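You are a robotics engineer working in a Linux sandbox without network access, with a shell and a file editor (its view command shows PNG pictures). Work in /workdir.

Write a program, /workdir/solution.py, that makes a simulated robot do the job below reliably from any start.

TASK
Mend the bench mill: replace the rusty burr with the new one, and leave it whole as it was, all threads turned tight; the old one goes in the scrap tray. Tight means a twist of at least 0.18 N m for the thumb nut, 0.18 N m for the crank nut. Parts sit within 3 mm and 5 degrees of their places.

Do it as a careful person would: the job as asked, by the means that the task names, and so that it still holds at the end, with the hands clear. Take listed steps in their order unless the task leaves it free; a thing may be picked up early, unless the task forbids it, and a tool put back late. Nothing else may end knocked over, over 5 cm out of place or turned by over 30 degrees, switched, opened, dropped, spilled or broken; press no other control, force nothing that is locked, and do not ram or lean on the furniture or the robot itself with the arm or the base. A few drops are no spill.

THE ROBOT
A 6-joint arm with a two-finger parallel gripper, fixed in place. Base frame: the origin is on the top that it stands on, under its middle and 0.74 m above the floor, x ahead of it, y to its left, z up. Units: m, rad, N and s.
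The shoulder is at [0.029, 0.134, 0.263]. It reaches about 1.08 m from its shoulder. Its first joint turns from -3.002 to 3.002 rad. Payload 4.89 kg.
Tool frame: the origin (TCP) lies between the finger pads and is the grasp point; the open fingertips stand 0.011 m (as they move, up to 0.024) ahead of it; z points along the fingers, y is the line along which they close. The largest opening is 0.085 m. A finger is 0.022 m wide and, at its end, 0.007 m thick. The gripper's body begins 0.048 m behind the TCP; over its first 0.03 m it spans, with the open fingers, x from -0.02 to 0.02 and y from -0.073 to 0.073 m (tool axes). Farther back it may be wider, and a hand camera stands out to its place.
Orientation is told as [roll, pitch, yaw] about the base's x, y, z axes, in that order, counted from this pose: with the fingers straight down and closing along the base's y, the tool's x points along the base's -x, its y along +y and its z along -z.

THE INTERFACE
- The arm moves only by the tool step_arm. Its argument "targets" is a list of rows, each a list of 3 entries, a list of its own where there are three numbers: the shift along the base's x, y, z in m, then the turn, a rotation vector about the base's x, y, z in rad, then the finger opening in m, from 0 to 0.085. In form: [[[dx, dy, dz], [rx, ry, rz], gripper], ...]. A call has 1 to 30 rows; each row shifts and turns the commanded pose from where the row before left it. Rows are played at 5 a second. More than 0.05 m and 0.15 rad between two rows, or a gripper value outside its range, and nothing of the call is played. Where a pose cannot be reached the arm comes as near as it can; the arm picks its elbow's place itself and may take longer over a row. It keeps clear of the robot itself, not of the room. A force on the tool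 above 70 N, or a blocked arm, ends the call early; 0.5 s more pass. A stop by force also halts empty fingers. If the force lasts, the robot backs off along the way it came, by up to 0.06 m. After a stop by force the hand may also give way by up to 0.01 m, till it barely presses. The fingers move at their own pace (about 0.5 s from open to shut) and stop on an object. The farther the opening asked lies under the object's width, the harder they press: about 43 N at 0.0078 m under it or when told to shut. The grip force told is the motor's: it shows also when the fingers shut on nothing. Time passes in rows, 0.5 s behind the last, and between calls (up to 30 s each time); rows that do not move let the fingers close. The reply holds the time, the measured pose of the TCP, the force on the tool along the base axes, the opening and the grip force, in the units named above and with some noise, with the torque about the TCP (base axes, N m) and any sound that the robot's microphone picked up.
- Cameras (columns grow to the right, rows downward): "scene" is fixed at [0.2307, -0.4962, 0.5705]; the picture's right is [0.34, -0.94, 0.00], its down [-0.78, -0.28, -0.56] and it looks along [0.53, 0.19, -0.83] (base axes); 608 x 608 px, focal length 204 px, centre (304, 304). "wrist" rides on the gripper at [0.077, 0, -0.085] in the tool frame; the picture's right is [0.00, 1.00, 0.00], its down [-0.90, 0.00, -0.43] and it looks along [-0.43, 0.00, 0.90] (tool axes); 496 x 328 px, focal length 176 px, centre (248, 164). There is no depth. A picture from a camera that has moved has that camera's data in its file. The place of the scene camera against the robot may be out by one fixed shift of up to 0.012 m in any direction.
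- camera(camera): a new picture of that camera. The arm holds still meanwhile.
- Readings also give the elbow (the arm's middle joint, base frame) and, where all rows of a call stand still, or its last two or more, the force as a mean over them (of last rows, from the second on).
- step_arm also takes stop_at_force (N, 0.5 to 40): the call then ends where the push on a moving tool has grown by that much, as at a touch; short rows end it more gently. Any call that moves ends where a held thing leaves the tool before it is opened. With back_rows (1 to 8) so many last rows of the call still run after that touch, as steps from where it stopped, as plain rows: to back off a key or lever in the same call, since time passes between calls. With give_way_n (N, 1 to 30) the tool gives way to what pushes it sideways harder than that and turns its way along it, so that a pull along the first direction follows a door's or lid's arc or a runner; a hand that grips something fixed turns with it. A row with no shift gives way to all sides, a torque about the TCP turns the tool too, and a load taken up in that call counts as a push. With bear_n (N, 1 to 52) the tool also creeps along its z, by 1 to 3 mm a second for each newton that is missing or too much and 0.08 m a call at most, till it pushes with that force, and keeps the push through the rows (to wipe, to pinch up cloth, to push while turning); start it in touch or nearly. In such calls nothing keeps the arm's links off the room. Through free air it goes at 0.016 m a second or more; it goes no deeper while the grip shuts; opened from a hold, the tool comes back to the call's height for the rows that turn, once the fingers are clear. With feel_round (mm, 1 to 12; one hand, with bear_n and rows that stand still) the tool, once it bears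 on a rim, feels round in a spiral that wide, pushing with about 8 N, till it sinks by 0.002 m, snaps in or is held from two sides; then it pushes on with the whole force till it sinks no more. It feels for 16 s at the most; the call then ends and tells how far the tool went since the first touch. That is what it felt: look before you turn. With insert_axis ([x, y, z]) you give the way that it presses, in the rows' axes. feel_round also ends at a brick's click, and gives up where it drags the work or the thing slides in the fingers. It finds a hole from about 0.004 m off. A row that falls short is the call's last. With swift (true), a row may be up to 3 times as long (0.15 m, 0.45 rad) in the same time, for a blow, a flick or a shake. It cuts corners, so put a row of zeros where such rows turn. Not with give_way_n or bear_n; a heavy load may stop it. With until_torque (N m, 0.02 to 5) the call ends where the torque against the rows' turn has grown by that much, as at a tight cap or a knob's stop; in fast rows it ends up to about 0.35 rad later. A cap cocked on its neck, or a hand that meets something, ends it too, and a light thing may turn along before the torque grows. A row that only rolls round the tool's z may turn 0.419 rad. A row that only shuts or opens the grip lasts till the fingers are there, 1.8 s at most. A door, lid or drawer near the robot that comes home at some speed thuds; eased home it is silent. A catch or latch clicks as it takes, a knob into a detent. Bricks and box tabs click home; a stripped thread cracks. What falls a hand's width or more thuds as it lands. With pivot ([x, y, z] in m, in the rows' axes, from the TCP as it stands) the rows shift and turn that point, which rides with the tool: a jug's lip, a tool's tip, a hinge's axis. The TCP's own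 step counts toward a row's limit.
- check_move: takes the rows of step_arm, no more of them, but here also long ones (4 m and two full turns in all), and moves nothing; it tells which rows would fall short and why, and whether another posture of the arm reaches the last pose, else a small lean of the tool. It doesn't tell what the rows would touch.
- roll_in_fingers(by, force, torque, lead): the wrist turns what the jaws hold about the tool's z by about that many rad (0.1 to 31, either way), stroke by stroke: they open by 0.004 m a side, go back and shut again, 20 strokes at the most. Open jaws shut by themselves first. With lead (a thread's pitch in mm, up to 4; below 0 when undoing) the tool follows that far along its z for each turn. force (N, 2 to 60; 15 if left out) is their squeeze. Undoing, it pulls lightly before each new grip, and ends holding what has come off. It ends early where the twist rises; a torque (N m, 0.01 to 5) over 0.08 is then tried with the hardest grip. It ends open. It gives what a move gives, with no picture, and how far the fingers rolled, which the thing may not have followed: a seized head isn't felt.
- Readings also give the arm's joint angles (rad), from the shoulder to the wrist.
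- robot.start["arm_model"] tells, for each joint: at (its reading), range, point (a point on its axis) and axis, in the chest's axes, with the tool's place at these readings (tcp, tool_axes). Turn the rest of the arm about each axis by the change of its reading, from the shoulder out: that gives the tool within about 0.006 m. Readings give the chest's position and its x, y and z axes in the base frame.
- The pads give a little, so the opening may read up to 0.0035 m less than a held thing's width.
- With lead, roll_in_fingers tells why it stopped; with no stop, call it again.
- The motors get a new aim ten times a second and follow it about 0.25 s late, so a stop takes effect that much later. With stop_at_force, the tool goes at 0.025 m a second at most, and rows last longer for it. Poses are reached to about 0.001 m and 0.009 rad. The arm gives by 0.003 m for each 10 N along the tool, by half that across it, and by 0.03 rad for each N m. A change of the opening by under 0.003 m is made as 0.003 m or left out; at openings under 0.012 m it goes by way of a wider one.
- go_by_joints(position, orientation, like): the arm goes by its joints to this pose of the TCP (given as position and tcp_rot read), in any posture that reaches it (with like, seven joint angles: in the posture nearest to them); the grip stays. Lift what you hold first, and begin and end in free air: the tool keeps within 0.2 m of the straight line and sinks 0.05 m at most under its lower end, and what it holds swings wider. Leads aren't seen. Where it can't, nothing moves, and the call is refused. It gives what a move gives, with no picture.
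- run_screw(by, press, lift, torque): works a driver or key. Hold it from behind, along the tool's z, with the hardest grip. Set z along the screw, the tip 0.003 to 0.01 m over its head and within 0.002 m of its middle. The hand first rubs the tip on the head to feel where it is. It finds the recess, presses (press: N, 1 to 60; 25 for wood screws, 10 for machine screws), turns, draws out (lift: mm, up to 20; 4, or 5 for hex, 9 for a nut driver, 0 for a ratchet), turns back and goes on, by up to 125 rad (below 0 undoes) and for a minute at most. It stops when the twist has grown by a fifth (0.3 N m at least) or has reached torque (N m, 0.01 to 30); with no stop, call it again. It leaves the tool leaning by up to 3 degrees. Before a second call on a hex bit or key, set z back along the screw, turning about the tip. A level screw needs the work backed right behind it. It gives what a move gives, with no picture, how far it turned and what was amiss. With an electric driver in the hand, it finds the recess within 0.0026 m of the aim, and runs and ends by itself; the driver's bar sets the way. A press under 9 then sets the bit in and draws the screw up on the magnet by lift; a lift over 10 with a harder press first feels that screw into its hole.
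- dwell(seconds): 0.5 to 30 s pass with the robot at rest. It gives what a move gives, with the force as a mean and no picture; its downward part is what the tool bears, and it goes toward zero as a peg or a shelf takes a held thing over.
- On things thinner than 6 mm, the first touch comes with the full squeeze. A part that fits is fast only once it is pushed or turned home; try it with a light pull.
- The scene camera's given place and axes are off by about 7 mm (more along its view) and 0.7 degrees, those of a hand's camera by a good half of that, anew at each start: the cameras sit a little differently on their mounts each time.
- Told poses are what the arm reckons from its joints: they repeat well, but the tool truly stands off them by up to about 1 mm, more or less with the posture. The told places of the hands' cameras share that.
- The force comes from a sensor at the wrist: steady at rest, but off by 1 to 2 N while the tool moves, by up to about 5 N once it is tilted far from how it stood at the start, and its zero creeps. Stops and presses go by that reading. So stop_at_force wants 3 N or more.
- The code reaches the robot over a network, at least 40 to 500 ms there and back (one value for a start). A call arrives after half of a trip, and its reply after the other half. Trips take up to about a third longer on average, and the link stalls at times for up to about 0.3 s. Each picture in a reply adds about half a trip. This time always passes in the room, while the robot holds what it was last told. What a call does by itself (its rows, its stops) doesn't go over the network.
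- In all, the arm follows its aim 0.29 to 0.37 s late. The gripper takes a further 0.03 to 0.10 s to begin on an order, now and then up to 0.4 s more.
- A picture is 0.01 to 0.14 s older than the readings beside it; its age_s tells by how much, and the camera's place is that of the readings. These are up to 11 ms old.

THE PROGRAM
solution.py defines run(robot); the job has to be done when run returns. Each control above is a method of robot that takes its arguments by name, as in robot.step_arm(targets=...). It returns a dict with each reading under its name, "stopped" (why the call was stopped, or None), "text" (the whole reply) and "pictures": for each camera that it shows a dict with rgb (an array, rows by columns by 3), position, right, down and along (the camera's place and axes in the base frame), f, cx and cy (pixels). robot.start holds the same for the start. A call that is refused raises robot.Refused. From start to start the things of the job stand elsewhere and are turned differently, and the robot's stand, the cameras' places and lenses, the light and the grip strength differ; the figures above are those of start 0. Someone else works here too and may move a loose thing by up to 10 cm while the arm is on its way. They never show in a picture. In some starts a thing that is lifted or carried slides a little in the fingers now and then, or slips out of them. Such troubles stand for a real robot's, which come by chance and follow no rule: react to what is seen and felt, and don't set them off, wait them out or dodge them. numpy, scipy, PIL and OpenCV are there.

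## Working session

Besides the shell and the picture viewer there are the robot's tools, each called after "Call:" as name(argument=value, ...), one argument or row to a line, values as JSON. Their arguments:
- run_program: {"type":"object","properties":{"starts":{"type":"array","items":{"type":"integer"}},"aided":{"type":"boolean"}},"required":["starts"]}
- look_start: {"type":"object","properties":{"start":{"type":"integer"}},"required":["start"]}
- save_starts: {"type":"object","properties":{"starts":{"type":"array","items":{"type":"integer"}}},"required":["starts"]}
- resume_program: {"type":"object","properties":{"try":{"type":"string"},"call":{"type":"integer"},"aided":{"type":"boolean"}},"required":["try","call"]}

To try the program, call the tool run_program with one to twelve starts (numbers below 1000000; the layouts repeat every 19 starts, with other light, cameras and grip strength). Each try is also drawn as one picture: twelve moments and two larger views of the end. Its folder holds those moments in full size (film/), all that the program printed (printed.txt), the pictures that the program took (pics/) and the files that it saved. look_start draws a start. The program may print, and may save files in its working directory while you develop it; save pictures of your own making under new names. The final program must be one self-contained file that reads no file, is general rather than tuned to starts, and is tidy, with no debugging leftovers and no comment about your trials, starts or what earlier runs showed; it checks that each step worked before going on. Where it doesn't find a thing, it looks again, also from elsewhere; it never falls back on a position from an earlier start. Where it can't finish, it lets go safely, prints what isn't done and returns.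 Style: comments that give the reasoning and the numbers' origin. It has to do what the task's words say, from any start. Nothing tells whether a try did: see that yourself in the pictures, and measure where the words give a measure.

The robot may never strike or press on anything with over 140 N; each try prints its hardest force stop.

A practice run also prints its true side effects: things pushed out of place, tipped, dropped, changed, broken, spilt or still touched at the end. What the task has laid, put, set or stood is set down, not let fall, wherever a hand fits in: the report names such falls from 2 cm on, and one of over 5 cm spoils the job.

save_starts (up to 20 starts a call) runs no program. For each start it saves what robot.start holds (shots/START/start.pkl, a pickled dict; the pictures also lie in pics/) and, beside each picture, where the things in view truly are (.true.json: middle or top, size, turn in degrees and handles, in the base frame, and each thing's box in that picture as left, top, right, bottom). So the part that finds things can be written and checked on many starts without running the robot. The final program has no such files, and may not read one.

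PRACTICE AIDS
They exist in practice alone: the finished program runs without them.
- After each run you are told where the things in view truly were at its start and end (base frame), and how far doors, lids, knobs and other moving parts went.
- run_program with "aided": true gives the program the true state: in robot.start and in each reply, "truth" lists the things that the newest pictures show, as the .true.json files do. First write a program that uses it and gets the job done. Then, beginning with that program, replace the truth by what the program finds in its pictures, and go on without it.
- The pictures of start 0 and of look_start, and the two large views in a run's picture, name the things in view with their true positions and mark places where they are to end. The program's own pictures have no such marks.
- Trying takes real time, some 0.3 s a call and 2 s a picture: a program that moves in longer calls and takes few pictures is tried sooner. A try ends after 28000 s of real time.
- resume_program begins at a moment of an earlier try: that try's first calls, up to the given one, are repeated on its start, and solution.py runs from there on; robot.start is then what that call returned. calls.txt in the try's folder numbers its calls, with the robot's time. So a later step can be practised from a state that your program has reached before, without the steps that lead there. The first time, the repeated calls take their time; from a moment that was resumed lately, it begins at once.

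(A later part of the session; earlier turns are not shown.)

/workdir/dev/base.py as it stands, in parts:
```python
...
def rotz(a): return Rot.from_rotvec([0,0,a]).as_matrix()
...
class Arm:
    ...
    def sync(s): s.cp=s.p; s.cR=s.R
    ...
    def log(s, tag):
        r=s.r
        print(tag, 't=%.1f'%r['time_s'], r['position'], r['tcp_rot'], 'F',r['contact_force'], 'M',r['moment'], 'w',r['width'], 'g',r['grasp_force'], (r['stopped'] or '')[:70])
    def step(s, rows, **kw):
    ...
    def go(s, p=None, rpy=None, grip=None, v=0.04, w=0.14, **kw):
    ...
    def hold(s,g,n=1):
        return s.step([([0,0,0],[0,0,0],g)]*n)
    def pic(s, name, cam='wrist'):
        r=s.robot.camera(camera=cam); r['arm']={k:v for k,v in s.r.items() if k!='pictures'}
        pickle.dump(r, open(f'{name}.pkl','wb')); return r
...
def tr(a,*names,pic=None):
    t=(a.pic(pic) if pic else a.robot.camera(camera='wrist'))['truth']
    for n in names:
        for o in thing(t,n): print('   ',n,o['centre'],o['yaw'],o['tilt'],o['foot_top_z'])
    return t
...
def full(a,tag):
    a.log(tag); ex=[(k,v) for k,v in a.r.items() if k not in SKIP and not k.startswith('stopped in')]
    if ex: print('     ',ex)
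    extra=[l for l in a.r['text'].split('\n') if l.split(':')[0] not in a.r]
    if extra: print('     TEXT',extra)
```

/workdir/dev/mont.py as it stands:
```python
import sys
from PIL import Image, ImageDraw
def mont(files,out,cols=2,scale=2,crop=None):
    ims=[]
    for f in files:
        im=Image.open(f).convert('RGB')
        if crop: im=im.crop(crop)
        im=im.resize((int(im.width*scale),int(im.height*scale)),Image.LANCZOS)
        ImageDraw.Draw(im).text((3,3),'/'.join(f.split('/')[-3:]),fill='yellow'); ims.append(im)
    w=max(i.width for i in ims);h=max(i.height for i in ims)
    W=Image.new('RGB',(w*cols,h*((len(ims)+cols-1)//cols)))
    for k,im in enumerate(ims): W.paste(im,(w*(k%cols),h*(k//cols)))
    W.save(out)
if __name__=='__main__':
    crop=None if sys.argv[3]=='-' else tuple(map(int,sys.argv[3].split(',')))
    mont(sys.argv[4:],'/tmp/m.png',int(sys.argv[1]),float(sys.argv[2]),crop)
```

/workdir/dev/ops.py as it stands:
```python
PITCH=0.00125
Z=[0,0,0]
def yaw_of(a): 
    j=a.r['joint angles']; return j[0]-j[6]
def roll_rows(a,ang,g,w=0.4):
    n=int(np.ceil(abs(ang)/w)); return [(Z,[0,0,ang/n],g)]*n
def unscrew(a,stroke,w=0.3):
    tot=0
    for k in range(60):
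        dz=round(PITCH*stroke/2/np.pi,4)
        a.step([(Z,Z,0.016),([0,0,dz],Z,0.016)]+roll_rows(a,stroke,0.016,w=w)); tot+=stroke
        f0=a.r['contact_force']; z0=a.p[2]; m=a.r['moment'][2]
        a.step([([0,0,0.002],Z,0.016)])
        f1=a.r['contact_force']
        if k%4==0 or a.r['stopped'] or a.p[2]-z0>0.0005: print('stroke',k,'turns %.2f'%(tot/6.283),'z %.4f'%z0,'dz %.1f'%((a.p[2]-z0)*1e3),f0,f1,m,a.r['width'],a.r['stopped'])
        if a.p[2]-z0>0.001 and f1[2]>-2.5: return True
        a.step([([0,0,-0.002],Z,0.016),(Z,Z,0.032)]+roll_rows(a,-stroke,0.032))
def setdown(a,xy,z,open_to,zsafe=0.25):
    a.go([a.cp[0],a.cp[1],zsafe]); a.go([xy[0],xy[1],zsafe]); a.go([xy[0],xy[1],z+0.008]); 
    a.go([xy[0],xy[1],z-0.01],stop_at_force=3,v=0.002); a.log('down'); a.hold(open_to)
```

View /tmp/m.png

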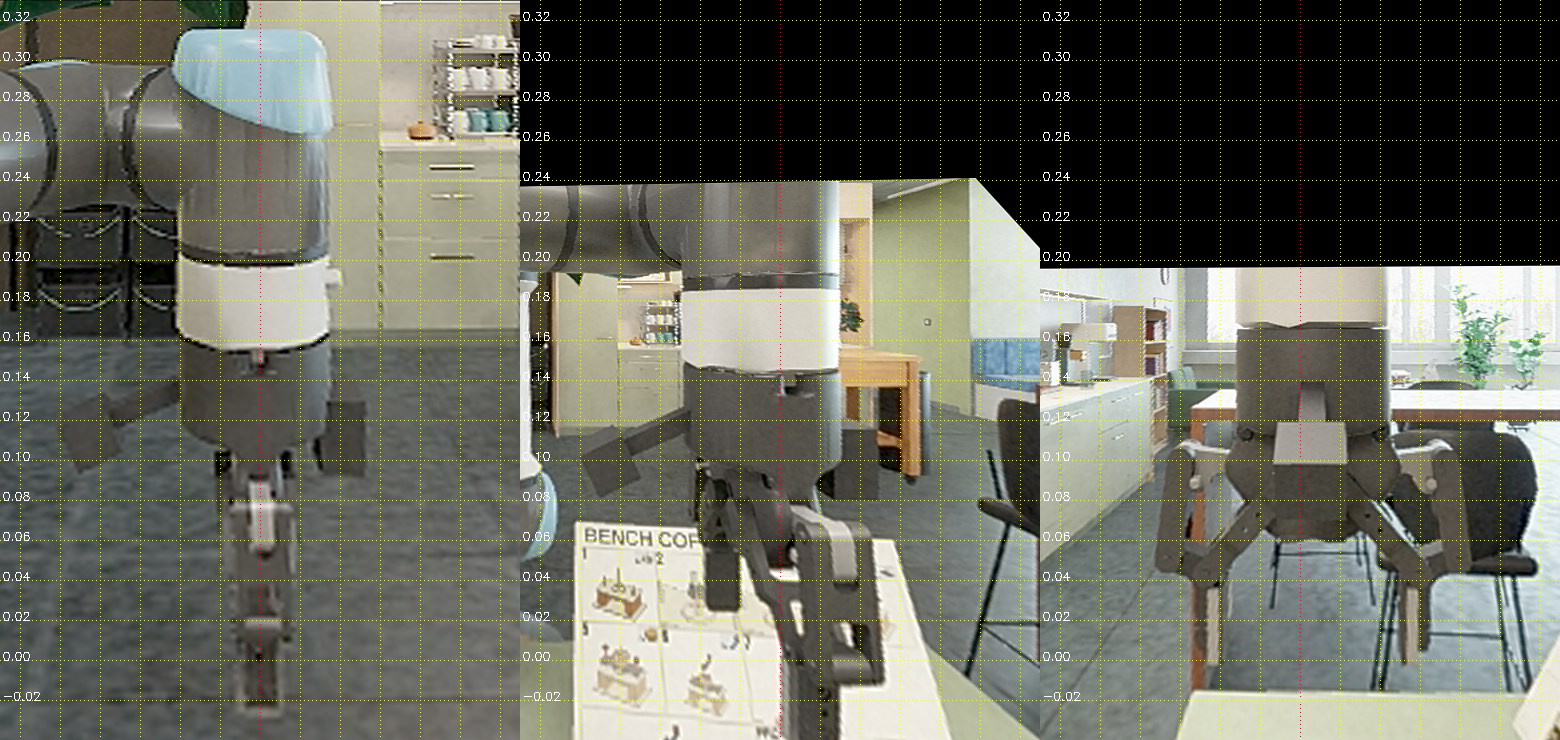

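```bash
cd /workdir; cat > dev/e9.py <<'EOF'
def run(robot):
    a=Arm(robot); a.grip=0.06
    c=np.array([0.435,-0.452,0]); yaw=np.radians(-5)
    setdown(a,[0.73,-0.55],0.052,0.085)
    a.go([a.cp[0],a.cp[1],0.25])
    T=np.radians(36); th=0.5
    d=np.array([np.cos(th),np.sin(th),0]); up=np.array([0,0,1.])
    g=c+0.003*d
    a.go(g+0.24*up,[0,T,th],grip=0.066); a.sync(); a.go(g+0.15*up); a.pic('r0')
    a.go(g+0.106*up,stop_at_force=4,v=0.004); a.log('at burr'); a.pic('r1')
    a.hold(0.04); a.log('grip'); tr(a,'rusty burr','grinding cone',pic='r2')
    for k in range(3):
        a.go(a.cp+[0,0,0.005],v=0.003); a.log('lift')
    a.go(g+0.23*up,v=0.02); a.log('up'); tr(a,'rusty burr','grinding cone',pic='r3')
    setdown(a,[0.652,-0.38],0.034,0.066,0.23); tr(a,'rusty burr',pic='r4')
    a.go(a.cp+0.2*up); 
    a.go(g+0.24*up); a.go(g+0.13*up); a.pic('empty'); a.go(g+0.24*up)
    b=np.array([0.264,-0.538,0]); th2=-0.9; d2=np.array([np.cos(th2),np.sin(th2),0]); gb=b+0.003*d2
    a.go(gb+0.24*up,[0,T,th2]); a.sync(); a.go(gb+0.07*up); a.pic('n0'); a.go(gb+0.030*up,stop_at_force=4,v=0.004); a.log('at new'); a.pic('n1')
    a.hold(0.04); a.log('grip');  a.go(gb+0.23*up); tr(a,'burr',pic='n2')
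    a.go(g+0.23*up,[0,T,th]); a.sync(); a.go(g+0.14*up,v=0.02); tr(a,'burr',pic='n3')
    e=np.array([-d[1],d[0],0])
    for off in [0*d,0.001*d,0.002*d,0.003*d,-0.001*d,-0.002*d,-0.003*d,0.0015*e,0.003*e,0*d]:
        a.go(g+off+0.135*up); a.go(g+off+0.10*up,stop_at_force=4,v=0.004); a.log('ins %s'%np.round(off*1000,1))
    a.hold(0.066); tr(a,'burr','grinding cone',pic='n4')
    a.go(g+0.24*up)
EOF
cat dev/base.py dev/ops.py dev/e9.py > solution.py
```

```text
(no output)
```

Call:
resume_program(
  try="runs/009_start0",
  call=281,
  aided=true,
)

```text
start 0: the program ran to its end; ended at 714 s after 63 calls; force stops 0; side effects: none; picture: runs/011_start0/film.png
truly, at the start (base frame, m): bench mill middle [0.435, -0.452, 0.089], turned -5.0 degrees; grinding cone middle [0.435, -0.452, 0.086], turned -5.0 degrees; burr middle [0.264, -0.538, 0.011], turned 171.0 degrees; copper hopper middle [0.435, -0.452, 0.123], turned -5.0 degrees; mill crank middle [0.438, -0.41, 0.173], turned 85.0 degrees; thumb nut middle [0.363, -0.446, 0.112], turned -5.0 degrees; thumb nut middle [0.507, -0.458, 0.112], turned -5.0 degrees; crank nut middle [0.435, -0.452, 0.174], turned -5.0 degrees; rusty burr middle [0.435, -0.452, 0.087], turned -5.0 degrees; burr scrap top [0.652, -0.38, 0.004], turned 0.0 degrees
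truly, at the end (base frame, m): bench mill middle [0.435, -0.452, 0.089], turned -5.0 degrees; grinding cone middle [0.435, -0.452, 0.086], turned -5.0 degrees; burr middle [0.435, -0.452, 0.087], turned -107.0 degrees; copper hopper middle [0.73, -0.55, 0.025], turned -5.0 degrees; mill crank middle [0.123, -0.429, 0.019], turned 87.0 degrees; thumb nut middle [0.25, -0.4, 0.008], turned 87.0 degrees; thumb nut middle [0.2, -0.38, 0.008], turned 83.0 degrees; crank nut middle [0.197, -0.453, 0.008], turned 63.0 degrees; rusty burr middle [0.649, -0.382, 0.015], turned -5.0 degrees; burr scrap top [0.652, -0.38, 0.004], turned 0.0 degrees; white grounds cup middle [0.537, -0.595, 0.019], turned -14.0 degrees; scrap tray middle [0.652, -0.38, 0.013], turned 0.0 degrees; leaflet middle [0.484, -0.084, 0.133], turned -1.0 degrees
6]
at new t=666.4 [0.2662, -0.5404, 0.0301] [-0.005, 0.625, -0.902] F [-0.8, -0.3, -1.4] M [0.11, -0.05, -0.1] w 0.066 g 0.0 
grip t=668.5 [0.2662, -0.5405, 0.0301] [-0.007, 0.625, -0.904] F [-1.3, -0.3, -1.5] M [0.09, -0.09, -0.13] w 0.0483 g 42.4 
    burr [0.264, -0.538, 0.211] 172.0 0 [0.2, 0.222]
    burr [0.435, -0.452, 0.12] -108.0 1 [0.109, 0.132]
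ins [0. 0. 0.] t=679.7 [0.4375, -0.4515, 0.1067] [0.003, 0.63, 0.503] F [-0.5, 2.7, -0.2] M [-0.44, 0.09, 0.16] w 0.0483 g 42.1 stopped in row 9: the force on the tool changed by as much as was aske
ins [0.9 0.5 0. ] t=683.2 [0.4379, -0.4491, 0.1113] [0.005, 0.63, 0.505] F [-0.5, 1.5, -1.0] M [-0.44, 0.12, 0.17] w 0.0483 g 42.3 stopped in row 8: the force on the tool changed by as much as was aske
ins [1.8 1.  0. ] t=686.5 [0.4396, -0.4498, 0.1121] [0.007, 0.632, 0.505] F [-1.7, 2.5, -1.5] M [-0.48, 0.15, 0.19] w 0.0483 g 42.3 stopped in row 8: the force on the tool changed by as much as was aske
ins [2.6 1.4 0. ] t=689.8 [0.4402, -0.4498, 0.1125] [0.007, 0.632, 0.504] F [-1.9, 2.2, -1.3] M [-0.42, 0.15, 0.19] w 0.0483 g 41.8 stopped in row 8: the force on the tool changed by as much as was aske
ins [-0.9 -0.5 -0. ] t=693.5 [0.4375, -0.4503, 0.1065] [0.003, 0.63, 0.503] F [-0.5, 2.9, -0.5] M [-0.48, 0.09, 0.18] w 0.0483 g 41.9 stopped in row 9: the force on the tool changed by as much as was aske
ins [-1.8 -1.  -0. ] t=697.0 [0.4362, -0.4514, 0.111] [0.005, 0.63, 0.504] F [1.0, 3.3, -1.2] M [-0.43, 0.09, 0.2] w 0.0483 g 41.8 stopped in row 9: the force on the tool changed by as much as was aske
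ins [-2.6 -1.4 -0. ] t=700.3 [0.4348, -0.4521, 0.1124] [0.005, 0.63, 0.504] F [1.0, 3.8, -1.6] M [-0.5, 0.13, 0.22] w 0.0483 g 42.0 stopped in row 8: the force on the tool changed by as much as was aske
ins [-0.7  1.3  0. ] t=703.8 [0.4369, -0.4502, 0.1096] [0.0, 0.63, 0.501] F [1.5, -0.6, -3.3] M [-0.54, 0.11, 0.17] w 0.0483 g 42.2 stopped in row 9: the force on the tool changed by as much as was aske
ins [-1.4  2.6  0. ] t=707.1 [0.436, -0.4474, 0.1127] [0.007, 0.632, 0.504] F [-0.5, 1.8, 0.3] M [-0.36, 0.08, 0.17] w 0.0483 g 41.8 stopped in row 8: the force on the tool changed by as much as was aske
ins [0. 0. 0.] t=710.8 [0.4373, -0.4504, 0.1066] [0.004, 0.63, 0.503] F [-0.2, 2.7, -0.5] M [-0.49, 0.13, 0.19] w 0.0483 g 42.5 stopped in row 9: the force on the tool changed by as much as was aske
    burr [0.435, -0.452, 0.087] -107.0 0 [0.076, 0.098]
    grinding cone [0.435, -0.452, 0.086] -5.0 0 [0.076, 0.096]
```

```bash
cd /workdir; head -16 runs/011*/printed.txt | cut -c1-150; tail -1 runs/011*/calls.txt; python3 dev/mont.py 4 1.8 118,60,378,290 $(ls runs/011*/pics/*wrist.png | tail -n 11)
```

```text
down t=624.7 [0.7307, -0.5502, 0.0521] [0.003, -0.002, -0.087] F [-0.1, 0.6, -0.9] M [0.0, 0.01, -0.05] w 0.0759 g 43.0 stopped in row 7: the force on
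at burr t=635.2 [0.4378, -0.4509, 0.1056] [-0.002, 0.635, 0.501] F [-0.4, 2.5, -1.3] M [-0.46, 0.13, 0.2] w 0.0663 g 0.1 
grip t=636.7 [0.438, -0.4508, 0.1065] [0.0, 0.635, 0.501] F [0.5, 2.6, 1.6] M [-0.39, 0.19, 0.13] w 0.0501 g 37.2 
    rusty burr [0.435, -0.453, 0.087] -5.0 0 [0.076, 0.098]
    grinding cone [0.435, -0.452, 0.086] -5.0 0 [0.076, 0.096]
lift t=638.2 [0.4378, -0.4507, 0.1102] [0.0, 0.635, 0.501] F [-0.6, 2.0, -2.6] M [-0.42, 0.14, 0.15] w 0.0501 g 37.3 
lift t=639.4 [0.4378, -0.4509, 0.1153] [0.0, 0.635, 0.501] F [-0.3, 2.6, -2.6] M [-0.48, 0.13, 0.16] w 0.0501 g 37.5 
lift t=640.7 [0.4377, -0.4509, 0.1206] [-0.002, 0.635, 0.501] F [-0.1, 2.2, -2.3] M [-0.41, 0.16, 0.12] w 0.0501 g 37.8 
up t=642.7 [0.4381, -0.4506, 0.2298] [0.0, 0.635, 0.501] F [-0.1, 2.4, -1.9] M [-0.4, 0.12, 0.14] w 0.0501 g 37.6 
    rusty burr [0.435, -0.452, 0.211] -5.0 0 [0.2, 0.222]
    grinding cone [0.435, -0.452, 0.086] -5.0 0 [0.076, 0.096]
down t=649.7 [0.6522, -0.3802, 0.0342] [0.0, 0.635, 0.501] F [0.3, 2.1, -0.2] M [-0.35, 0.1, 0.16] w 0.0501 g 38.0 stopped in row 6: the force on the 
    rusty burr [0.649, -0.382, 0.015] -5.0 0 [0.004, 0.026]
at new t=666.4 [0.2662, -0.5404, 0.0301] [-0.005, 0.625, -0.902] F [-0.8, -0.3, -1.4] M [0.11, -0.05, -0.1] w 0.066 g 0.0 
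grip t=668.5 [0.2662, -0.5405, 0.0301] [-0.007, 0.625, -0.904] F [-1.3, -0.3, -1.5] M [0.09, -0.09, -0.13] w 0.0483 g 42.4 
    burr [0.264, -0.538, 0.211] 172.0 0 [0.2, 0.222]
344 713.9 s step_arm
```

View /tmp/m.png

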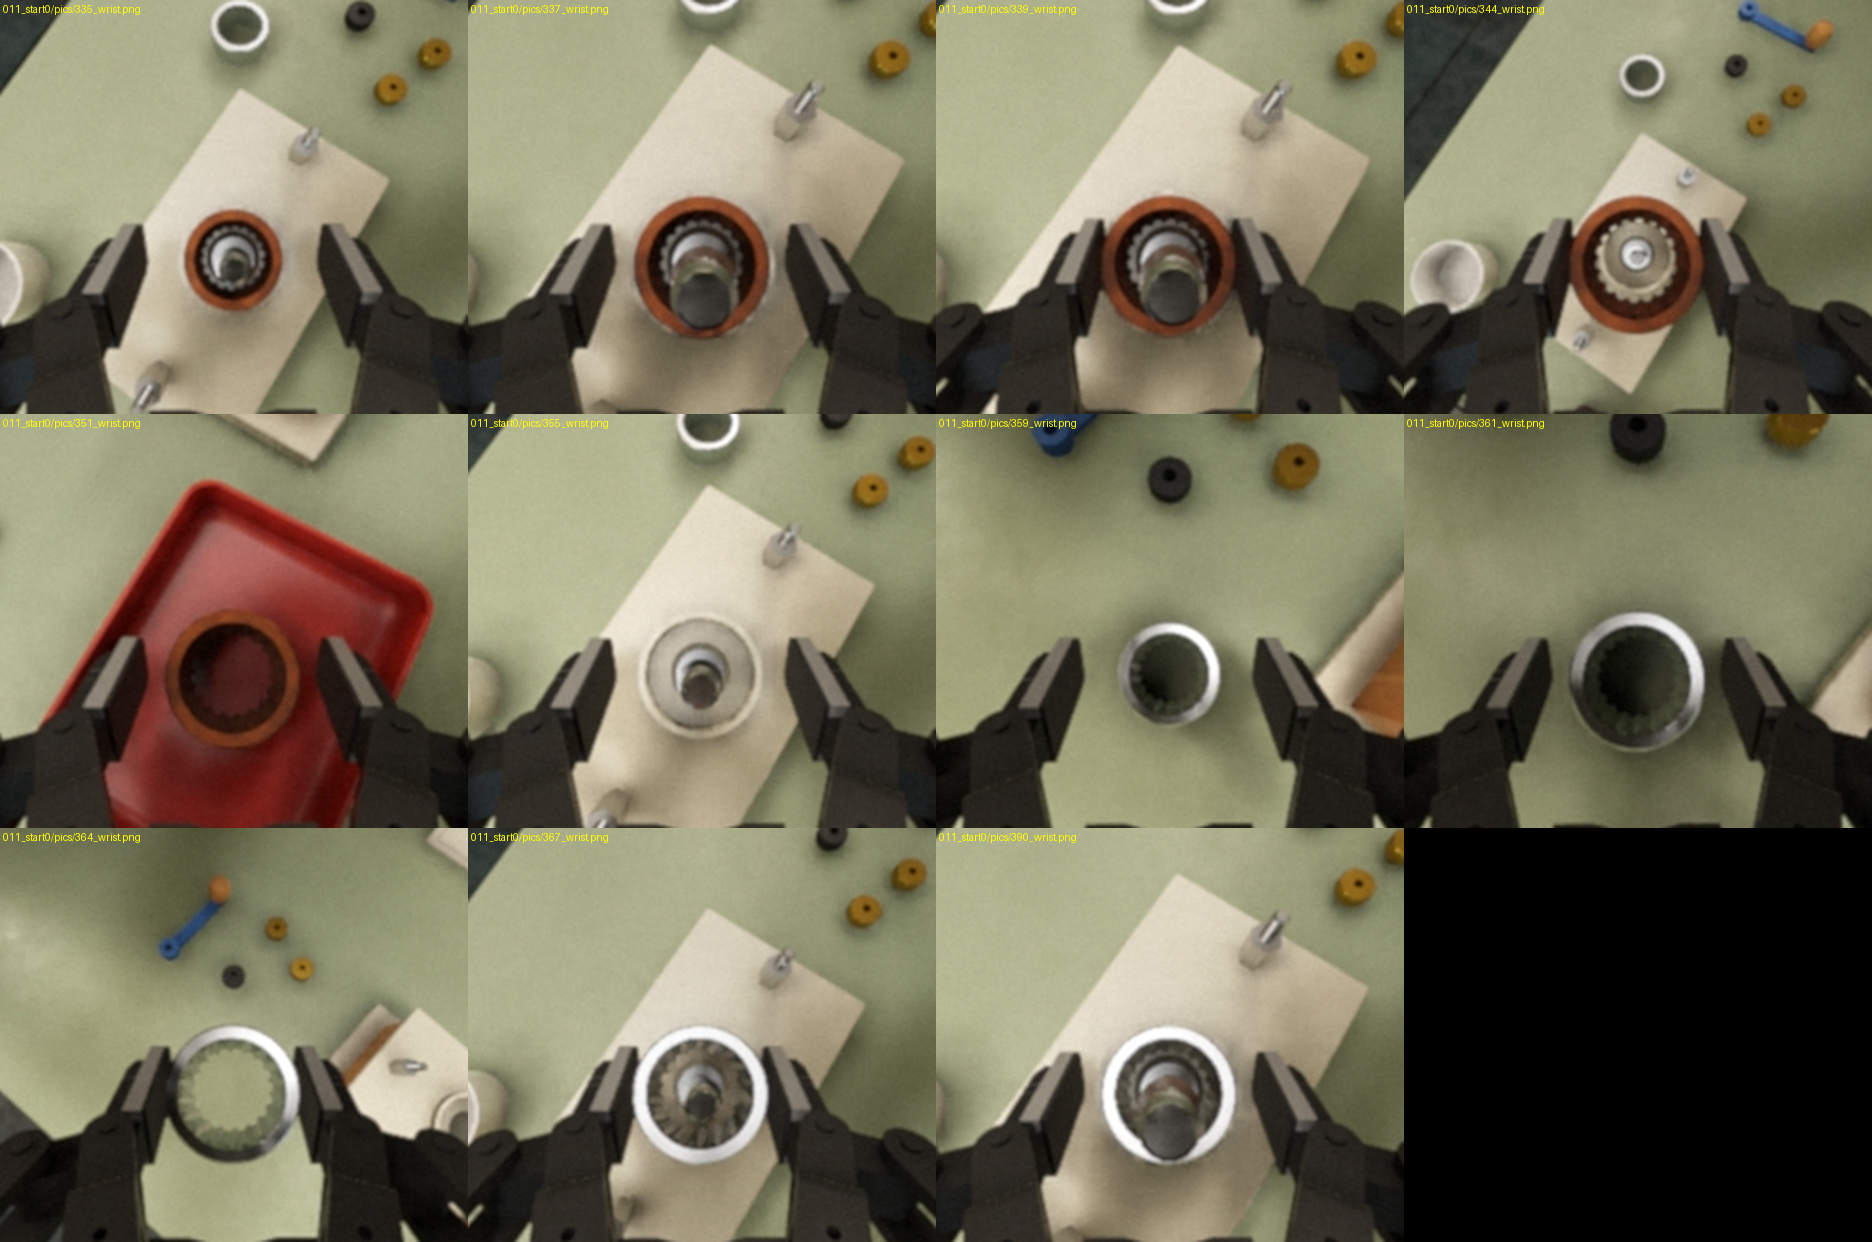

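```bash
cd /workdir; cat > dev/e10.py <<'EOF'
def run(robot):
    a=Arm(robot); a.grip=0.06
    c=np.array([0.435,-0.452,0]); yaw=np.radians(-5); up=np.array([0,0,1.])
    u=rotz(yaw)@[1,0,0]; v=rotz(yaw)@[0,1,0]
    def short(tag): print(tag,np.round((a.p-c)*1000,1),a.r['tcp_rot'],a.r['contact_force'],a.r['moment'][2])
    for off,dy in [(0*u,0),(0.001*u,0),(-0.001*u,0),(0.002*u,0),(0.001*v,0),(0.003*v,0),(0*u,0.012),(0*u,-0.025)]:
        a.go(c+off+0.2*up,[0,0,yaw+dy]); a.go(c+off+0.145*up,stop_at_force=5,v=0.005); short('hop %s %g'%(np.round(off*1000,1),dy))
    a.step([(Z,Z,0.06)]*3,bear_n=8,feel_round=4); full(a,'feel')
    a.go(a.cp+0.05*up); a.go(c+0.002*u+0.2*up,[0,0,yaw]); a.go(c+0.002*u+0.145*up,stop_at_force=5,v=0.005); short('hop 2u')
    a.step([(Z,Z,0.06)]*3,bear_n=8,feel_round=4); full(a,'feel'); tr(a,'copper hopper','bench mill')
    a.go(a.cp+0.03*up);a.go(c+0.2*up,[0,0,yaw]); a.go(c+0.145*up,stop_at_force=5,v=0.005); short('hop')
    a.hold(0.085); tr(a,'copper hopper'); a.go(c+0.25*up)
    n=np.array([0.25,-0.4,0]); q=c-0.072*u
    a.go(n+0.25*up,[0,0,yaw-np.pi/4],grip=0.036); a.sync(); a.go(n+0.028*up); a.hold(0.016); a.hold(0.036); a.go(rpy=[0,0,yaw+np.pi/4],w=0.4); a.hold(0.016); a.log('nut')
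    a.go(n+0.2*up); a.go(q+0.2*up); a.sync()
    c=q
    for off in [0*u,0.001*u,-0.001*u,0.002*u,0.001*v,-0.002*v,0.003*v]:
        a.go(q+off+0.15*up); a.go(q+off+0.13*up,stop_at_force=4,v=0.003); short('nut %s'%(np.round(off*1000,1)))
    a.step([(Z,Z,0.016)]*3,bear_n=6,feel_round=4); full(a,'feel'); tr(a,'thumb nut')
    a.go(q+0.15*up); a.go(q+0.13*up,stop_at_force=4,v=0.003); short('nut')
    for k in range(6):
        a.step([(Z,Z,0.016),(-0.001*up,Z,0.016)]+roll_rows(a,-np.pi/2,0.016,0.3)); short('turn')
        a.step([(0.003*up,Z,0.016)]); short('   pull')
        a.step([(-0.0023*up,Z,0.016),(Z,Z,0.032)]+roll_rows(a,np.pi/2,0.032)); tr(a,'thumb nut')
EOF
cat dev/base.py dev/ops.py dev/e10.py > solution.py
```

```text
(no output)
```

Call:
resume_program(
  try="runs/009_start0",
  call=281,
  aided=true,
)

```text
start 0: the program ran to its end; ended at 752 s after 78 calls; force stops 0; side effects: none; picture: runs/012_start0/film.png
truly, at the start (base frame, m): bench mill middle [0.435, -0.452, 0.089], turned -5.0 degrees; grinding cone middle [0.435, -0.452, 0.086], turned -5.0 degrees; burr middle [0.264, -0.538, 0.011], turned 171.0 degrees; copper hopper middle [0.435, -0.452, 0.123], turned -5.0 degrees; mill crank middle [0.438, -0.41, 0.173], turned 85.0 degrees; thumb nut middle [0.363, -0.446, 0.112], turned -5.0 degrees; thumb nut middle [0.507, -0.458, 0.112], turned -5.0 degrees; crank nut middle [0.435, -0.452, 0.174], turned -5.0 degrees; rusty burr middle [0.435, -0.452, 0.087], turned -5.0 degrees; burr scrap top [0.652, -0.38, 0.004], turned 0.0 degrees
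truly, at the end (base frame, m): bench mill middle [0.434, -0.45, 0.089], turned -6.0 degrees; burr middle [0.264, -0.538, 0.011], turned 171.0 degrees; copper hopper middle [0.435, -0.45, 0.123], turned -6.0 degrees; mill crank middle [0.123, -0.429, 0.019], turned 87.0 degrees; thumb nut middle [0.299, -0.338, 0.008], turned 111.0 degrees; thumb nut middle [0.2, -0.38, 0.008], turned 83.0 degrees; crank nut middle [0.197, -0.453, 0.008], turned 63.0 degrees; white grounds cup middle [0.537, -0.595, 0.019], turned -14.0 degrees; scrap tray middle [0.652, -0.38, 0.013], turned 0.0 degrees; leaflet middle [0.484, -0.084, 0.133], turned -1.0 degrees
 [-1.   0.1 -0. ] [ -0.6   0.7 142.4] [0.0, 0.0, 0.695] [0.5, 1.0, 0.4] -0.01
nut [ 2.  -0.2  0. ] [  2.1  -0.8 143.6] [0.0, 0.0, 0.695] [-0.1, 0.6, 1.3] -0.02
nut [0.1 1.  0. ] [1.000e-01 8.000e-01 1.417e+02] [0.0, 0.0, 0.695] [-0.4, 0.1, -0.4] -0.03
nut [-0.2 -2.  -0. ] [ -0.5  -2.  143.8] [0.0, 0.0, 0.695] [0.2, 0.1, 1.3] -0.01
nut [0.3 3.  0. ] [-1.000e-01  2.000e+00  1.402e+02] [-0.002, 0.002, 0.696] [0.4, 1.3, -0.2] -0.06
feel t=711.6 [0.3627, -0.443, 0.1379] [-0.004, -0.004, 0.696] F [1.1, 0.1, 0.3] M [-0.09, -0.02, -0.04] w 0.0261 g 38.0 stopped in row 3: it sank and bears again, or is held from two sides; 
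      [('mean force', [-1.69, 0.6, 4.79]), ('the tool went since the first touch', [-0.0001, 0.0, 0.0])]
    thumb nut [0.363, -0.443, 0.118] 88.0 0 [0.11, 0.126]
    thumb nut [0.2, -0.38, 0.008] 83.0 0 [0.0, 0.016]
nut [  0.4   0.3 143.8] [-0.004, -0.004, 0.696] [0.8, 0.5, 1.5] -0.02
turn [ -0.3   0.6 143.2] [-0.004, 0.003, -0.874] [-0.7, 2.2, 3.2] -0.03
   pull [  0.2  -0.4 145.5] [-0.005, 0.0, -0.875] [0.8, 0.9, 0.0] -0.03
    thumb nut [0.378, -0.433, 0.112] -61.0 0 [0.104, 0.12]
    thumb nut [0.2, -0.38, 0.008] 83.0 0 [0.0, 0.016]
turn [ -0.2   0.6 142.3] [-0.003, 0.002, -0.874] [0.8, 0.2, 0.5] -0.02
   pull [ -0.2   0.5 145.1] [-0.003, 0.002, -0.874] [0.1, 0.0, 0.8] -0.04
    thumb nut [0.392, -0.436, 0.112] -57.0 0 [0.104, 0.12]
    thumb nut [0.2, -0.38, 0.008] 83.0 0 [0.0, 0.016]
turn [1.000e-01 2.000e-01 1.423e+02] [-0.004, 0.0, -0.871] [1.2, 0.5, 0.5] -0.03
   pull [1.000e-01 2.000e-01 1.453e+02] [-0.004, 0.0, -0.871] [0.4, 1.1, 0.0] -0.04
    thumb nut [0.356, -0.413, 0.112] 26.0 0 [0.104, 0.12]
    thumb nut [0.2, -0.38, 0.008] 83.0 0 [0.0, 0.016]
turn [  0.2   0.  142. ] [-0.002, -0.004, -0.875] [-0.7, -0.1, 0.5] -0.01
   pull [  0.3   0.  144.8] [0.0, -0.004, -0.875] [0.6, 0.4, -0.5] -0.02
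    thumb nut [0.299, -0.338, 0.008] 111.0 180 [0.0, 0.016]
    thumb nut [0.2, -0.38, 0.008] 83.0 0 [0.0, 0.016]
turn [  0.4  -0.3 141.5] [-0.002, -0.005, -0.876] [0.5, 0.8, -0.1] -0.05
   pull [  0.4   0.  144.4] [-0.002, -0.003, -0.876] [0.1, 0.7, 0.0] -0.04
    thumb nut [0.299, -0.338, 0.008] 111.0 180 [0.0, 0.016]
    thumb nut [0.2, -0.38, 0.008] 83.0 0 [0.0, 0.016]
turn [5.000e-01 1.000e-01 1.415e+02] [-0.002, -0.007, -0.876] [0.5, -0.4, -0.1] -0.06
   pull [  0.4   0.2 144.4] [-0.002, -0.005, -0.876] [0.5, 0.1, 0.2] -0.03
    thumb nut [0.299, -0.338, 0.008] 111.0 180 [0.0, 0.016]
    thumb nut [0.2, -0.38, 0.008] 83.0 0 [0.0, 0.016]
```

```bash
cd /workdir; grep -v "0.2, -0.38" runs/012*/printed.txt | head -32 | cut -c1-330
```

```text
hop [ 0. -0.  0.] 0 [  0.5  -0.6 150.4] [-0.003, 0.002, -0.087] [-0.1, 0.1, -1.9] -0.02
hop [ 1.  -0.1  0. ] 0 [8.000e-01 1.000e-01 1.503e+02] [-0.005, 0.002, -0.087] [0.9, 0.2, -2.1] -0.01
hop [-1.   0.1 -0. ] 0 [ -0.2  -0.5 150.3] [0.007, -0.002, -0.087] [0.5, 0.3, -1.5] -0.03
hop [ 2.  -0.2  0. ] 0 [ 8.000e-01 -1.000e-01  1.681e+02] [-0.003, 0.002, -0.087] [-0.4, 0.1, -3.8] -0.02
hop [0.1 1.  0. ] 0 [  0.4   1.2 169.1] [-0.003, 0.002, -0.087] [0.1, -0.9, -3.0] -0.05
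hop [0.3 3.  0. ] 0 [  0.5   2.7 169.8] [0.002, -0.005, -0.087] [-0.2, -0.3, -1.7] -0.01
hop [ 0. -0.  0.] 0.012 [1.0e-01 1.0e-01 1.5e+02] [0.0, 0.003, -0.079] [0.3, 0.4, -1.3] -0.05
hop [ 0. -0.  0.] -0.025 [7.000e-01 1.000e-01 1.651e+02] [0.004, -0.005, -0.106] [0.7, -0.1, -3.3] 0.05
feel t=655.1 [0.4354, -0.4519, 0.1497] [0.002, -0.007, -0.094] F [1.0, 0.6, -1.1] M [-0.09, 0.14, -0.07] w 0.0759 g 43.3 stopped in row 3: it sank and bears again, or is held from two sides; 
      [('mean force', [1.01, 1.21, 2.42]), ('the tool went since the first touch', [-0.0002, -0.0001, -0.0155])]
hop 2u [  2.6  -0.4 169.4] [-0.002, 0.0, -0.084] [0.7, -0.2, -2.4] -0.01
feel t=665.2 [0.4355, -0.4523, 0.1496] [0.0, -0.002, -0.092] F [-0.2, -0.6, -1.6] M [-0.04, -0.07, -0.03] w 0.0759 g 42.9 stopped in row 3: it sank and bears again, or is held from two sides; 
      [('mean force', [-0.36, 1.35, 1.96]), ('the tool went since the first touch', [-0.0018, 0.0001, -0.0197])]
    copper hopper [0.435, -0.452, 0.123] -5.0 0 [0.098, 0.148]
    bench mill [0.435, -0.452, 0.089] -5.0 0 [0.0, 0.178]
hop [3.000e-01 1.000e-01 1.495e+02] [0.0, 0.0, -0.092] [0.2, -0.4, -2.1] 0.02
    copper hopper [0.435, -0.452, 0.123] -5.0 0 [0.098, 0.148]
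nut t=683.4 [0.2497, -0.4003, 0.0275] [0.0, 0.0, 0.694] F [0.8, 1.1, 1.0] M [-0.2, 0.11, -0.03] w 0.0261 g 37.9 
nut [ 0. -0.  0.] [ -0.2   0.  137.8] [0.0, 0.0, 0.696] [0.0, 0.4, 1.0] -0.01
nut [ 1.  -0.1  0. ] [  0.3   0.7 142.6] [0.0, 0.0, 0.695] [0.2, 1.0, 0.5] -0.01
nut [-1.   0.1 -0. ] [ -0.6   0.7 142.4] [0.0, 0.0, 0.695] [0.5, 1.0, 0.4] -0.01
nut [ 2.  -0.2  0. ] [  2.1  -0.8 143.6] [0.0, 0.0, 0.695] [-0.1, 0.6, 1.3] -0.02
nut [0.1 1.  0. ] [1.000e-01 8.000e-01 1.417e+02] [0.0, 0.0, 0.695] [-0.4, 0.1, -0.4] -0.03
nut [-0.2 -2.  -0. ] [ -0.5  -2.  143.8] [0.0, 0.0, 0.695] [0.2, 0.1, 1.3] -0.01
nut [0.3 3.  0. ] [-1.000e-01  2.000e+00  1.402e+02] [-0.002, 0.002, 0.696] [0.4, 1.3, -0.2] -0.06
feel t=711.6 [0.3627, -0.443, 0.1379] [-0.004, -0.004, 0.696] F [1.1, 0.1, 0.3] M [-0.09, -0.02, -0.04] w 0.0261 g 38.0 stopped in row 3: it sank and bears again, or is held from two sides; 
      [('mean force', [-1.69, 0.6, 4.79]), ('the tool went since the first touch', [-0.0001, 0.0, 0.0])]
    thumb nut [0.363, -0.443, 0.118] 88.0 0 [0.11, 0.126]
nut [  0.4   0.3 143.8] [-0.004, -0.004, 0.696] [0.8, 0.5, 1.5] -0.02
turn [ -0.3   0.6 143.2] [-0.004, 0.003, -0.874] [-0.7, 2.2, 3.2] -0.03
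   pull [  0.2  -0.4 145.5] [-0.005, 0.0, -0.875] [0.8, 0.9, 0.0] -0.03
    thumb nut [0.378, -0.433, 0.112] -61.0 0 [0.104, 0.12]
```

```bash
cd /workdir; cat > dev/e11.py <<'EOF'
def run(robot):
    a=Arm(robot)
    def err(): return '%5.1f %5.1f %5.1f | %3.0f %3.0f %3.0f'%(*((a.p-a.cp)*1000),*((a.R*a.cR.inv()).as_rotvec()*1000))
    P=np.array([0.45,-0.36,0.28])
    a.go(P,[0,0,-1.0],grip=0.026); print('far',err())
    for d in [(0,0,1),(0,0,1),(0,0,-1),(1,0,0),(1,0,0),(-1,0,0),(0,1,0),(0,-1,0)]:
        d=np.array(d)*0.01
        a.step([(d,Z,0.026),(Z,Z,0.026),(-d,Z,0.026)]); print('from',d,err(),a.r['joint angles'])
    d=np.array([0,0,0.01])
    for k in range(10):
        a.step([(d+[0.0002,0,0],Z,0.026),(Z,Z,0.026),(-d,Z,0.026)]); print('x',k,err(),a.r['position'])
    for k in range(8):
        a.step([([0,0,-0.002],Z,0.026)]); print('z',k,err())
    for k in range(4):
        a.step([([0,0,-0.002],Z,0.026)]*3,stop_at_force=5); print('zs',k,err())
    for k in range(3):
        a.step([(Z,Z,0.026)]*5); print('still',k,err())
Z=[0,0,0]
EOF
cat dev/base.py dev/e11.py > solution.py
```

```text
(no output)
```

Call:
run_program(
  starts=[1,18],
  aided=true,
)

```text
start 1: the program ran to its end; ended at 50 s after 34 calls; force stops 0; side effects: none; picture: runs/013_start1/film.png
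truly, at the start (base frame, m): bench mill middle [0.501, -0.326, 0.089], turned -10.0 degrees; grinding cone middle [0.501, -0.326, 0.086], turned -10.0 degrees; burr middle [0.271, -0.344, 0.011], turned 89.0 degrees; copper hopper middle [0.501, -0.326, 0.123], turned -10.0 degrees; mill crank middle [0.508, -0.284, 0.173], turned 80.0 degrees; thumb nut middle [0.43, -0.314, 0.112], turned -10.0 degrees; thumb nut middle [0.572, -0.338, 0.112], turned -10.0 degrees; crank nut middle [0.501, -0.326, 0.174], turned -10.0 degrees; rusty burr middle [0.501, -0.326, 0.087], turned -10.0 degrees; burr scrap top [0.702, -0.33, 0.004], turned 0.0 degrees; leaflet middle [0.64, -0.006, 0.133], turned -2.0 degrees; scrap tray middle [0.702, -0.33, 0.013], turned 0.0 degrees
truly, at the end (base frame, m): bench mill middle [0.501, -0.326, 0.089], turned -10.0 degrees; grinding cone middle [0.501, -0.326, 0.086], turned -10.0 degrees; burr middle [0.271, -0.344, 0.011], turned 89.0 degrees; copper hopper middle [0.501, -0.326, 0.123], turned -10.0 degrees; mill crank middle [0.508, -0.284, 0.173], turned 80.0 degrees; thumb nut middle [0.43, -0.314, 0.112], turned -10.0 degrees; thumb nut middle [0.572, -0.338, 0.112], turned -10.0 degrees; crank nut middle [0.501, -0.326, 0.174], turned -10.0 degrees; rusty burr middle [0.501, -0.326, 0.087], turned -10.0 degrees; burr scrap top [0.702, -0.33, 0.004], turned 0.0 degrees; white grounds cup middle [0.587, -0.545, 0.019], turned -14.0 degrees; scrap tray middle [0.702, -0.33, 0.013], turned 0.0 degrees; leaflet middle [0.64, -0.006, 0.133], turned -2.0 degrees
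far   0.6   0.3  -0.3 |   2  -3  -3
from [0.   0.   0.01]   0.5   0.5   0.0 |   0  -1  -2 [-1.002, 0.133, 0.0, 1.864, 1.998, 1.569, 0.002]
from [0.   0.   0.01]   0.4   0.7   0.0 |   0  -1  -2 [-1.0, 0.133, 0.0, 1.864, 1.998, 1.569, 0.002]
from [ 0.    0.   -0.01]   0.4   0.8  -0.1 |  -1  -2  -2 [-1.0, 0.133, 0.0, 1.866, 1.998, 1.569, 0.002]
from [0.01 0.   0.  ]   0.1   0.7  -0.1 |  -0  -4  -2 [-1.002, 0.133, 0.0, 1.866, 1.998, 1.567, 0.002]
from [0.01 0.   0.  ]   0.1   0.6  -0.1 |  -0  -4  -2 [-1.002, 0.133, 0.0, 1.866, 1.998, 1.567, 0.002]
from [-0.01  0.    0.  ]  -0.5  -0.2   0.2 |   0  -1  -2 [-1.002, 0.133, 0.0, 1.864, 1.997, 1.569, 0.0]
from [0.   0.01 0.  ]   0.0   0.1   0.0 |   2  -3  -2 [-1.002, 0.133, 0.0, 1.864, 1.998, 1.567, 0.0]
from [ 0.   -0.01  0.  ]  -0.2  -0.0   0.4 |  -1  -2  -2 [-1.002, 0.133, 0.0, 1.864, 1.998, 1.569, 0.002]
x 0  -0.4   0.1   0.2 |   0  -1  -2 [0.4498, -0.3599, 0.2802]
x 1  -0.7   0.3   0.3 |   0  -1  -2 [0.4497, -0.3597, 0.2803]
x 2  -0.8   0.5   0.0 |   0  -1  -2 [0.4498, -0.3595, 0.28]
x 3   0.1   0.5   0.1 |   0  -1  -2 [0.4509, -0.3595, 0.2801]
x 4  -0.2   0.7  -0.1 |   0  -1  -2 [0.4508, -0.3593, 0.2799]
x 5   0.0  -0.0   0.5 |   0  -1  -2 [0.4512, -0.36, 0.2805]
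x 6  -0.2   0.3   0.4 |   0  -1  -2 [0.4512, -0.3597, 0.2804]
x 7  -0.3   0.1   0.1 |   0  -1  -2 [0.4513, -0.3599, 0.2801]
x 8  -0.5   0.2   0.4 |   0  -1  -2 [0.4513, -0.3598, 0.2804]
x 9  -0.7   0.2  -0.2 |   0  -1  -2 [0.4513, -0.3598, 0.2798]
z 0  -0.6   0.5  -0.2 |   0  -1  -2
z 1  -0.2  -0.5   0.1 |   0  -1  -2
z 2  -0.4  -0.1  -0.2 |   0  -1  -2
z 3  -0.2  -0.1   0.0 |   0  -1  -2
z 4  -0.3  -0.2  -0.3 |   0  -1  -2
z 5  -0.1  -0.1  -0.1 |   0  -1  -2
z 6  -0.3   0.1  -0.1 |   0  -1  -2
z 7  -0.4   0.1   0.1 |   0  -1  -2
zs 0  -0.1   0.1   0.2 |   0  -1  -2
zs 1  -0.3   0.2   0.2 |   0  -1  -2
zs 2  -0.1  -0.1   0.3 |   0  -1  -2
zs 3   0.0  -0.0   0.3 |   0  -1  -2
still 0   0.0  -0.0   0.4 |   0  -1  -2
still 1   0.0  -0.0   0.4 |   0  -1  -2
still 2   0.0  -0.0   0.4 |   0  -1  -2

start 18: the program ran to its end; ended at 49 s after 34 calls; force stops 0; side effects: none; picture: runs/013_start18/film.png
truly, at the start (base frame, m): bench mill middle [0.532, -0.411, 0.089], turned 16.0 degrees; grinding cone middle [0.532, -0.411, 0.086], turned 16.0 degrees; burr middle [0.261, -0.354, 0.011], turned 57.0 degrees; copper hopper middle [0.532, -0.411, 0.123], turned 16.0 degrees; mill crank middle [0.52, -0.37, 0.173], turned 106.0 degrees; thumb nut middle [0.463, -0.431, 0.112], turned 16.0 degrees; thumb nut middle [0.601, -0.392, 0.112], turned 16.0 degrees; crank nut middle [0.532, -0.411, 0.174], turned 16.0 degrees; rusty burr middle [0.532, -0.411, 0.087], turned 16.0 degrees; burr scrap top [0.752, -0.38, 0.004], turned 0.0 degrees; white grounds cup middle [0.637, -0.595, 0.019], turned -14.0 degrees
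truly, at the end (base frame, m): bench mill middle [0.532, -0.411, 0.089], turned 16.0 degrees; grinding cone middle [0.532, -0.411, 0.086], turned 16.0 degrees; burr middle [0.261, -0.354, 0.011], turned 57.0 degrees; copper hopper middle [0.532, -0.411, 0.123], turned 16.0 degrees; mill crank middle [0.52, -0.37, 0.173], turned 106.0 degrees; thumb nut middle [0.463, -0.431, 0.112], turned 16.0 degrees; thumb nut middle [0.601, -0.392, 0.112], turned 16.0 degrees; crank nut middle [0.532, -0.411, 0.174], turned 16.0 degrees; rusty burr middle [0.532, -0.411, 0.087], turned 16.0 degrees; burr scrap top [0.752, -0.38, 0.004], turned 0.0 degrees; white grounds cup middle [0.637, -0.595, 0.019], turned -14.0 degrees; scrap tray middle [0.752, -0.38, 0.013], turned 0.0 degrees; leaflet middle [0.784, -0.129, 0.133], turned 18.0 degrees
far   0.5  -0.1  -0.1 |  -0  -4   0
from [0.   0.   0.01]   0.3   0.1   0.4 |  -0  -4   2 [-1.002, 0.133, 0.0, 1.864, 1.998, 1.567, -0.002]
from [0.   0.   0.01]   0.4   0.2   0.4 |  -0  -4   2 [-1.002, 0.133, 0.0, 1.864, 1.998, 1.567, -0.002]
from [ 0.    0.   -0.01]   0.6  -0.0  -0.2 |  -0  -4   2 [-1.002, 0.133, 0.0, 1.866, 2.0, 1.567, -0.002]
from [0.01 0.   0.  ]   0.4   0.1   0.3 |  -0  -4   2 [-1.002, 0.133, 0.0, 1.866, 2.0, 1.567, -0.003]
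from [0.01 0.   0.  ]   0.4  -0.1   0.3 |  -0  -4   2 [-1.002, 0.133, 0.0, 1.864, 2.0, 1.567, -0.003]
from [-0.01  0.    0.  ]   0.2   0.1   0.4 |  -1  -2   2 [-1.002, 0.133, 0.0, 1.864, 1.998, 1.569, -0.002]
from [0.   0.01 0.  ]   0.0  -0.1   0.2 |  -0  -4   2 [-1.002, 0.133, 0.0, 1.864, 1.998, 1.567, -0.003]
from [ 0.   -0.01  0.  ]   0.1  -0.4   0.1 |  -1  -2   2 [-1.002, 0.133, 0.0, 1.864, 2.0, 1.569, -0.003]
x 0   0.0   0.1   0.2 |  -0  -4   2 [0.4502, -0.3599, 0.2802]
x 1  -0.2   0.1   0.2 |  -0  -4   2 [0.4502, -0.3599, 0.2802]
x 2  -0.3   0.1   0.1 |  -0  -4   2 [0.4503, -0.3599, 0.2801]
x 3  -0.3  -0.0   0.3 |  -0  -4   2 [0.4505, -0.36, 0.2803]
x 4  -0.3  -0.0   0.3 |  -0  -4   2 [0.4507, -0.36, 0.2803]
x 5   0.0  -0.0   0.2 |  -0  -4   2 [0.4512, -0.36, 0.2802]
x 6  -0.2   0.1   0.0 |  -0  -4   2 [0.4512, -0.3599, 0.28]
x 7  -0.2   0.1   0.0 |  -0  -4   2 [0.4514, -0.3599, 0.28]
x 8   0.0  -0.3   0.8 |  -0  -4   2 [0.4518, -0.3603, 0.2808]
x 9  -0.3  -0.0   0.5 |  -0  -4   2 [0.4517, -0.36, 0.2805]
z 0  -0.3  -0.0   0.1 |  -0  -4   2
z 1  -0.1  -0.0  -0.1 |  -0  -4   2
z 2  -0.1   0.1  -0.1 |  -0  -4   2
z 3  -0.1  -0.0  -0.1 |  -0  -4   2
z 4   0.0  -0.0  -0.1 |  -0  -4   2
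z 5   0.0  -0.0   0.2 |  -0  -4   2
z 6  -0.2   0.1  -0.1 |  -0  -4   2
z 7  -0.2   0.2   0.0 |  -0  -4   2
zs 0   0.0  -0.1   0.1 |  -0  -4   2
zs 1  -0.2   0.1  -0.2 |  -0  -4   2
zs 2   0.1  -0.2  -0.2 |  -0  -4   2
zs 3  -0.1   0.1   0.0 |  -0  -4   2
still 0  -0.1   0.1   0.1 |  -0  -4   2
still 1  -0.1   0.1   0.1 |  -0  -4   2
still 2  -0.1   0.1   0.1 |  -0  -4   2
```

```bash
cd /workdir; ls runs; head -12 runs/013*/printed.txt
```

```text
002_start8
003_start0
004_start0
005_start0
006_start0
007_start0
008_start0
009_start0
010_start0
011_start0
012_start0
013_start1
013_start18
==> runs/013_start1/printed.txt <==
far   0.6   0.3  -0.3 |   2  -3  -3
from [0.   0.   0.01]   0.5   0.5   0.0 |   0  -1  -2 [-1.002, 0.133, 0.0, 1.864, 1.998, 1.569, 0.002]
from [0.   0.   0.01]   0.4   0.7   0.0 |   0  -1  -2 [-1.0, 0.133, 0.0, 1.864, 1.998, 1.569, 0.002]
from [ 0.    0.   -0.01]   0.4   0.8  -0.1 |  -1  -2  -2 [-1.0, 0.133, 0.0, 1.866, 1.998, 1.569, 0.002]
from [0.01 0.   0.  ]   0.1   0.7  -0.1 |  -0  -4  -2 [-1.002, 0.133, 0.0, 1.866, 1.998, 1.567, 0.002]
from [0.01 0.   0.  ]   0.1   0.6  -0.1 |  -0  -4  -2 [-1.002, 0.133, 0.0, 1.866, 1.998, 1.567, 0.002]
from [-0.01  0.    0.  ]  -0.5  -0.2   0.2 |   0  -1  -2 [-1.002, 0.133, 0.0, 1.864, 1.997, 1.569, 0.0]
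from [0.   0.01 0.  ]   0.0   0.1   0.0 |   2  -3  -2 [-1.002, 0.133, 0.0, 1.864, 1.998, 1.567, 0.0]
from [ 0.   -0.01  0.  ]  -0.2  -0.0   0.4 |  -1  -2  -2 [-1.002, 0.133, 0.0, 1.864, 1.998, 1.569, 0.002]
x 0  -0.4   0.1   0.2 |   0  -1  -2 [0.4498, -0.3599, 0.2802]
x 1  -0.7   0.3   0.3 |   0  -1  -2 [0.4497, -0.3597, 0.2803]
x 2  -0.8   0.5   0.0 |   0  -1  -2 [0.4498, -0.3595, 0.28]

==> runs/013_start18/printed.txt <==
far   0.5  -0.1  -0.1 |  -0  -4   0
from [0.   0.   0.01]   0.3   0.1   0.4 |  -0  -4   2 [-1.002, 0.133, 0.0, 1.864, 1.998, 1.567, -0.002]
from [0.   0.   0.01]   0.4   0.2   0.4 |  -0  -4   2 [-1.002, 0.133, 0.0, 1.864, 1.998, 1.567, -0.002]
from [ 0.    0.   -0.01]   0.6  -0.0  -0.2 |  -0  -4   2 [-1.002, 0.133, 0.0, 1.866, 2.0, 1.567, -0.002]
from [0.01 0.   0.  ]   0.4   0.1   0.3 |  -0  -4   2 [-1.002, 0.133, 0.0, 1.866, 2.0, 1.567, -0.003]
from [0.01 0.   0.  ]   0.4  -0.1   0.3 |  -0  -4   2 [-1.002, 0.133, 0.0, 1.864, 2.0, 1.567, -0.003]
from [-0.01  0.    0.  ]   0.2   0.1   0.4 |  -1  -2   2 [-1.002, 0.133, 0.0, 1.864, 1.998, 1.569, -0.002]
from [0.   0.01 0.  ]   0.0  -0.1   0.2 |  -0  -4   2 [-1.002, 0.133, 0.0, 1.864, 1.998, 1.567, -0.003]
from [ 0.   -0.01  0.  ]   0.1  -0.4   0.1 |  -1  -2   2 [-1.002, 0.133, 0.0, 1.864, 2.0, 1.569, -0.003]
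x 0   0.0   0.1   0.2 |  -0  -4   2 [0.4502, -0.3599, 0.2802]
x 1  -0.2   0.1   0.2 |  -0  -4   2 [0.4502, -0.3599, 0.2802]
x 2  -0.3   0.1   0.1 |  -0  -4   2 [0.4503, -0.3599, 0.2801]
```

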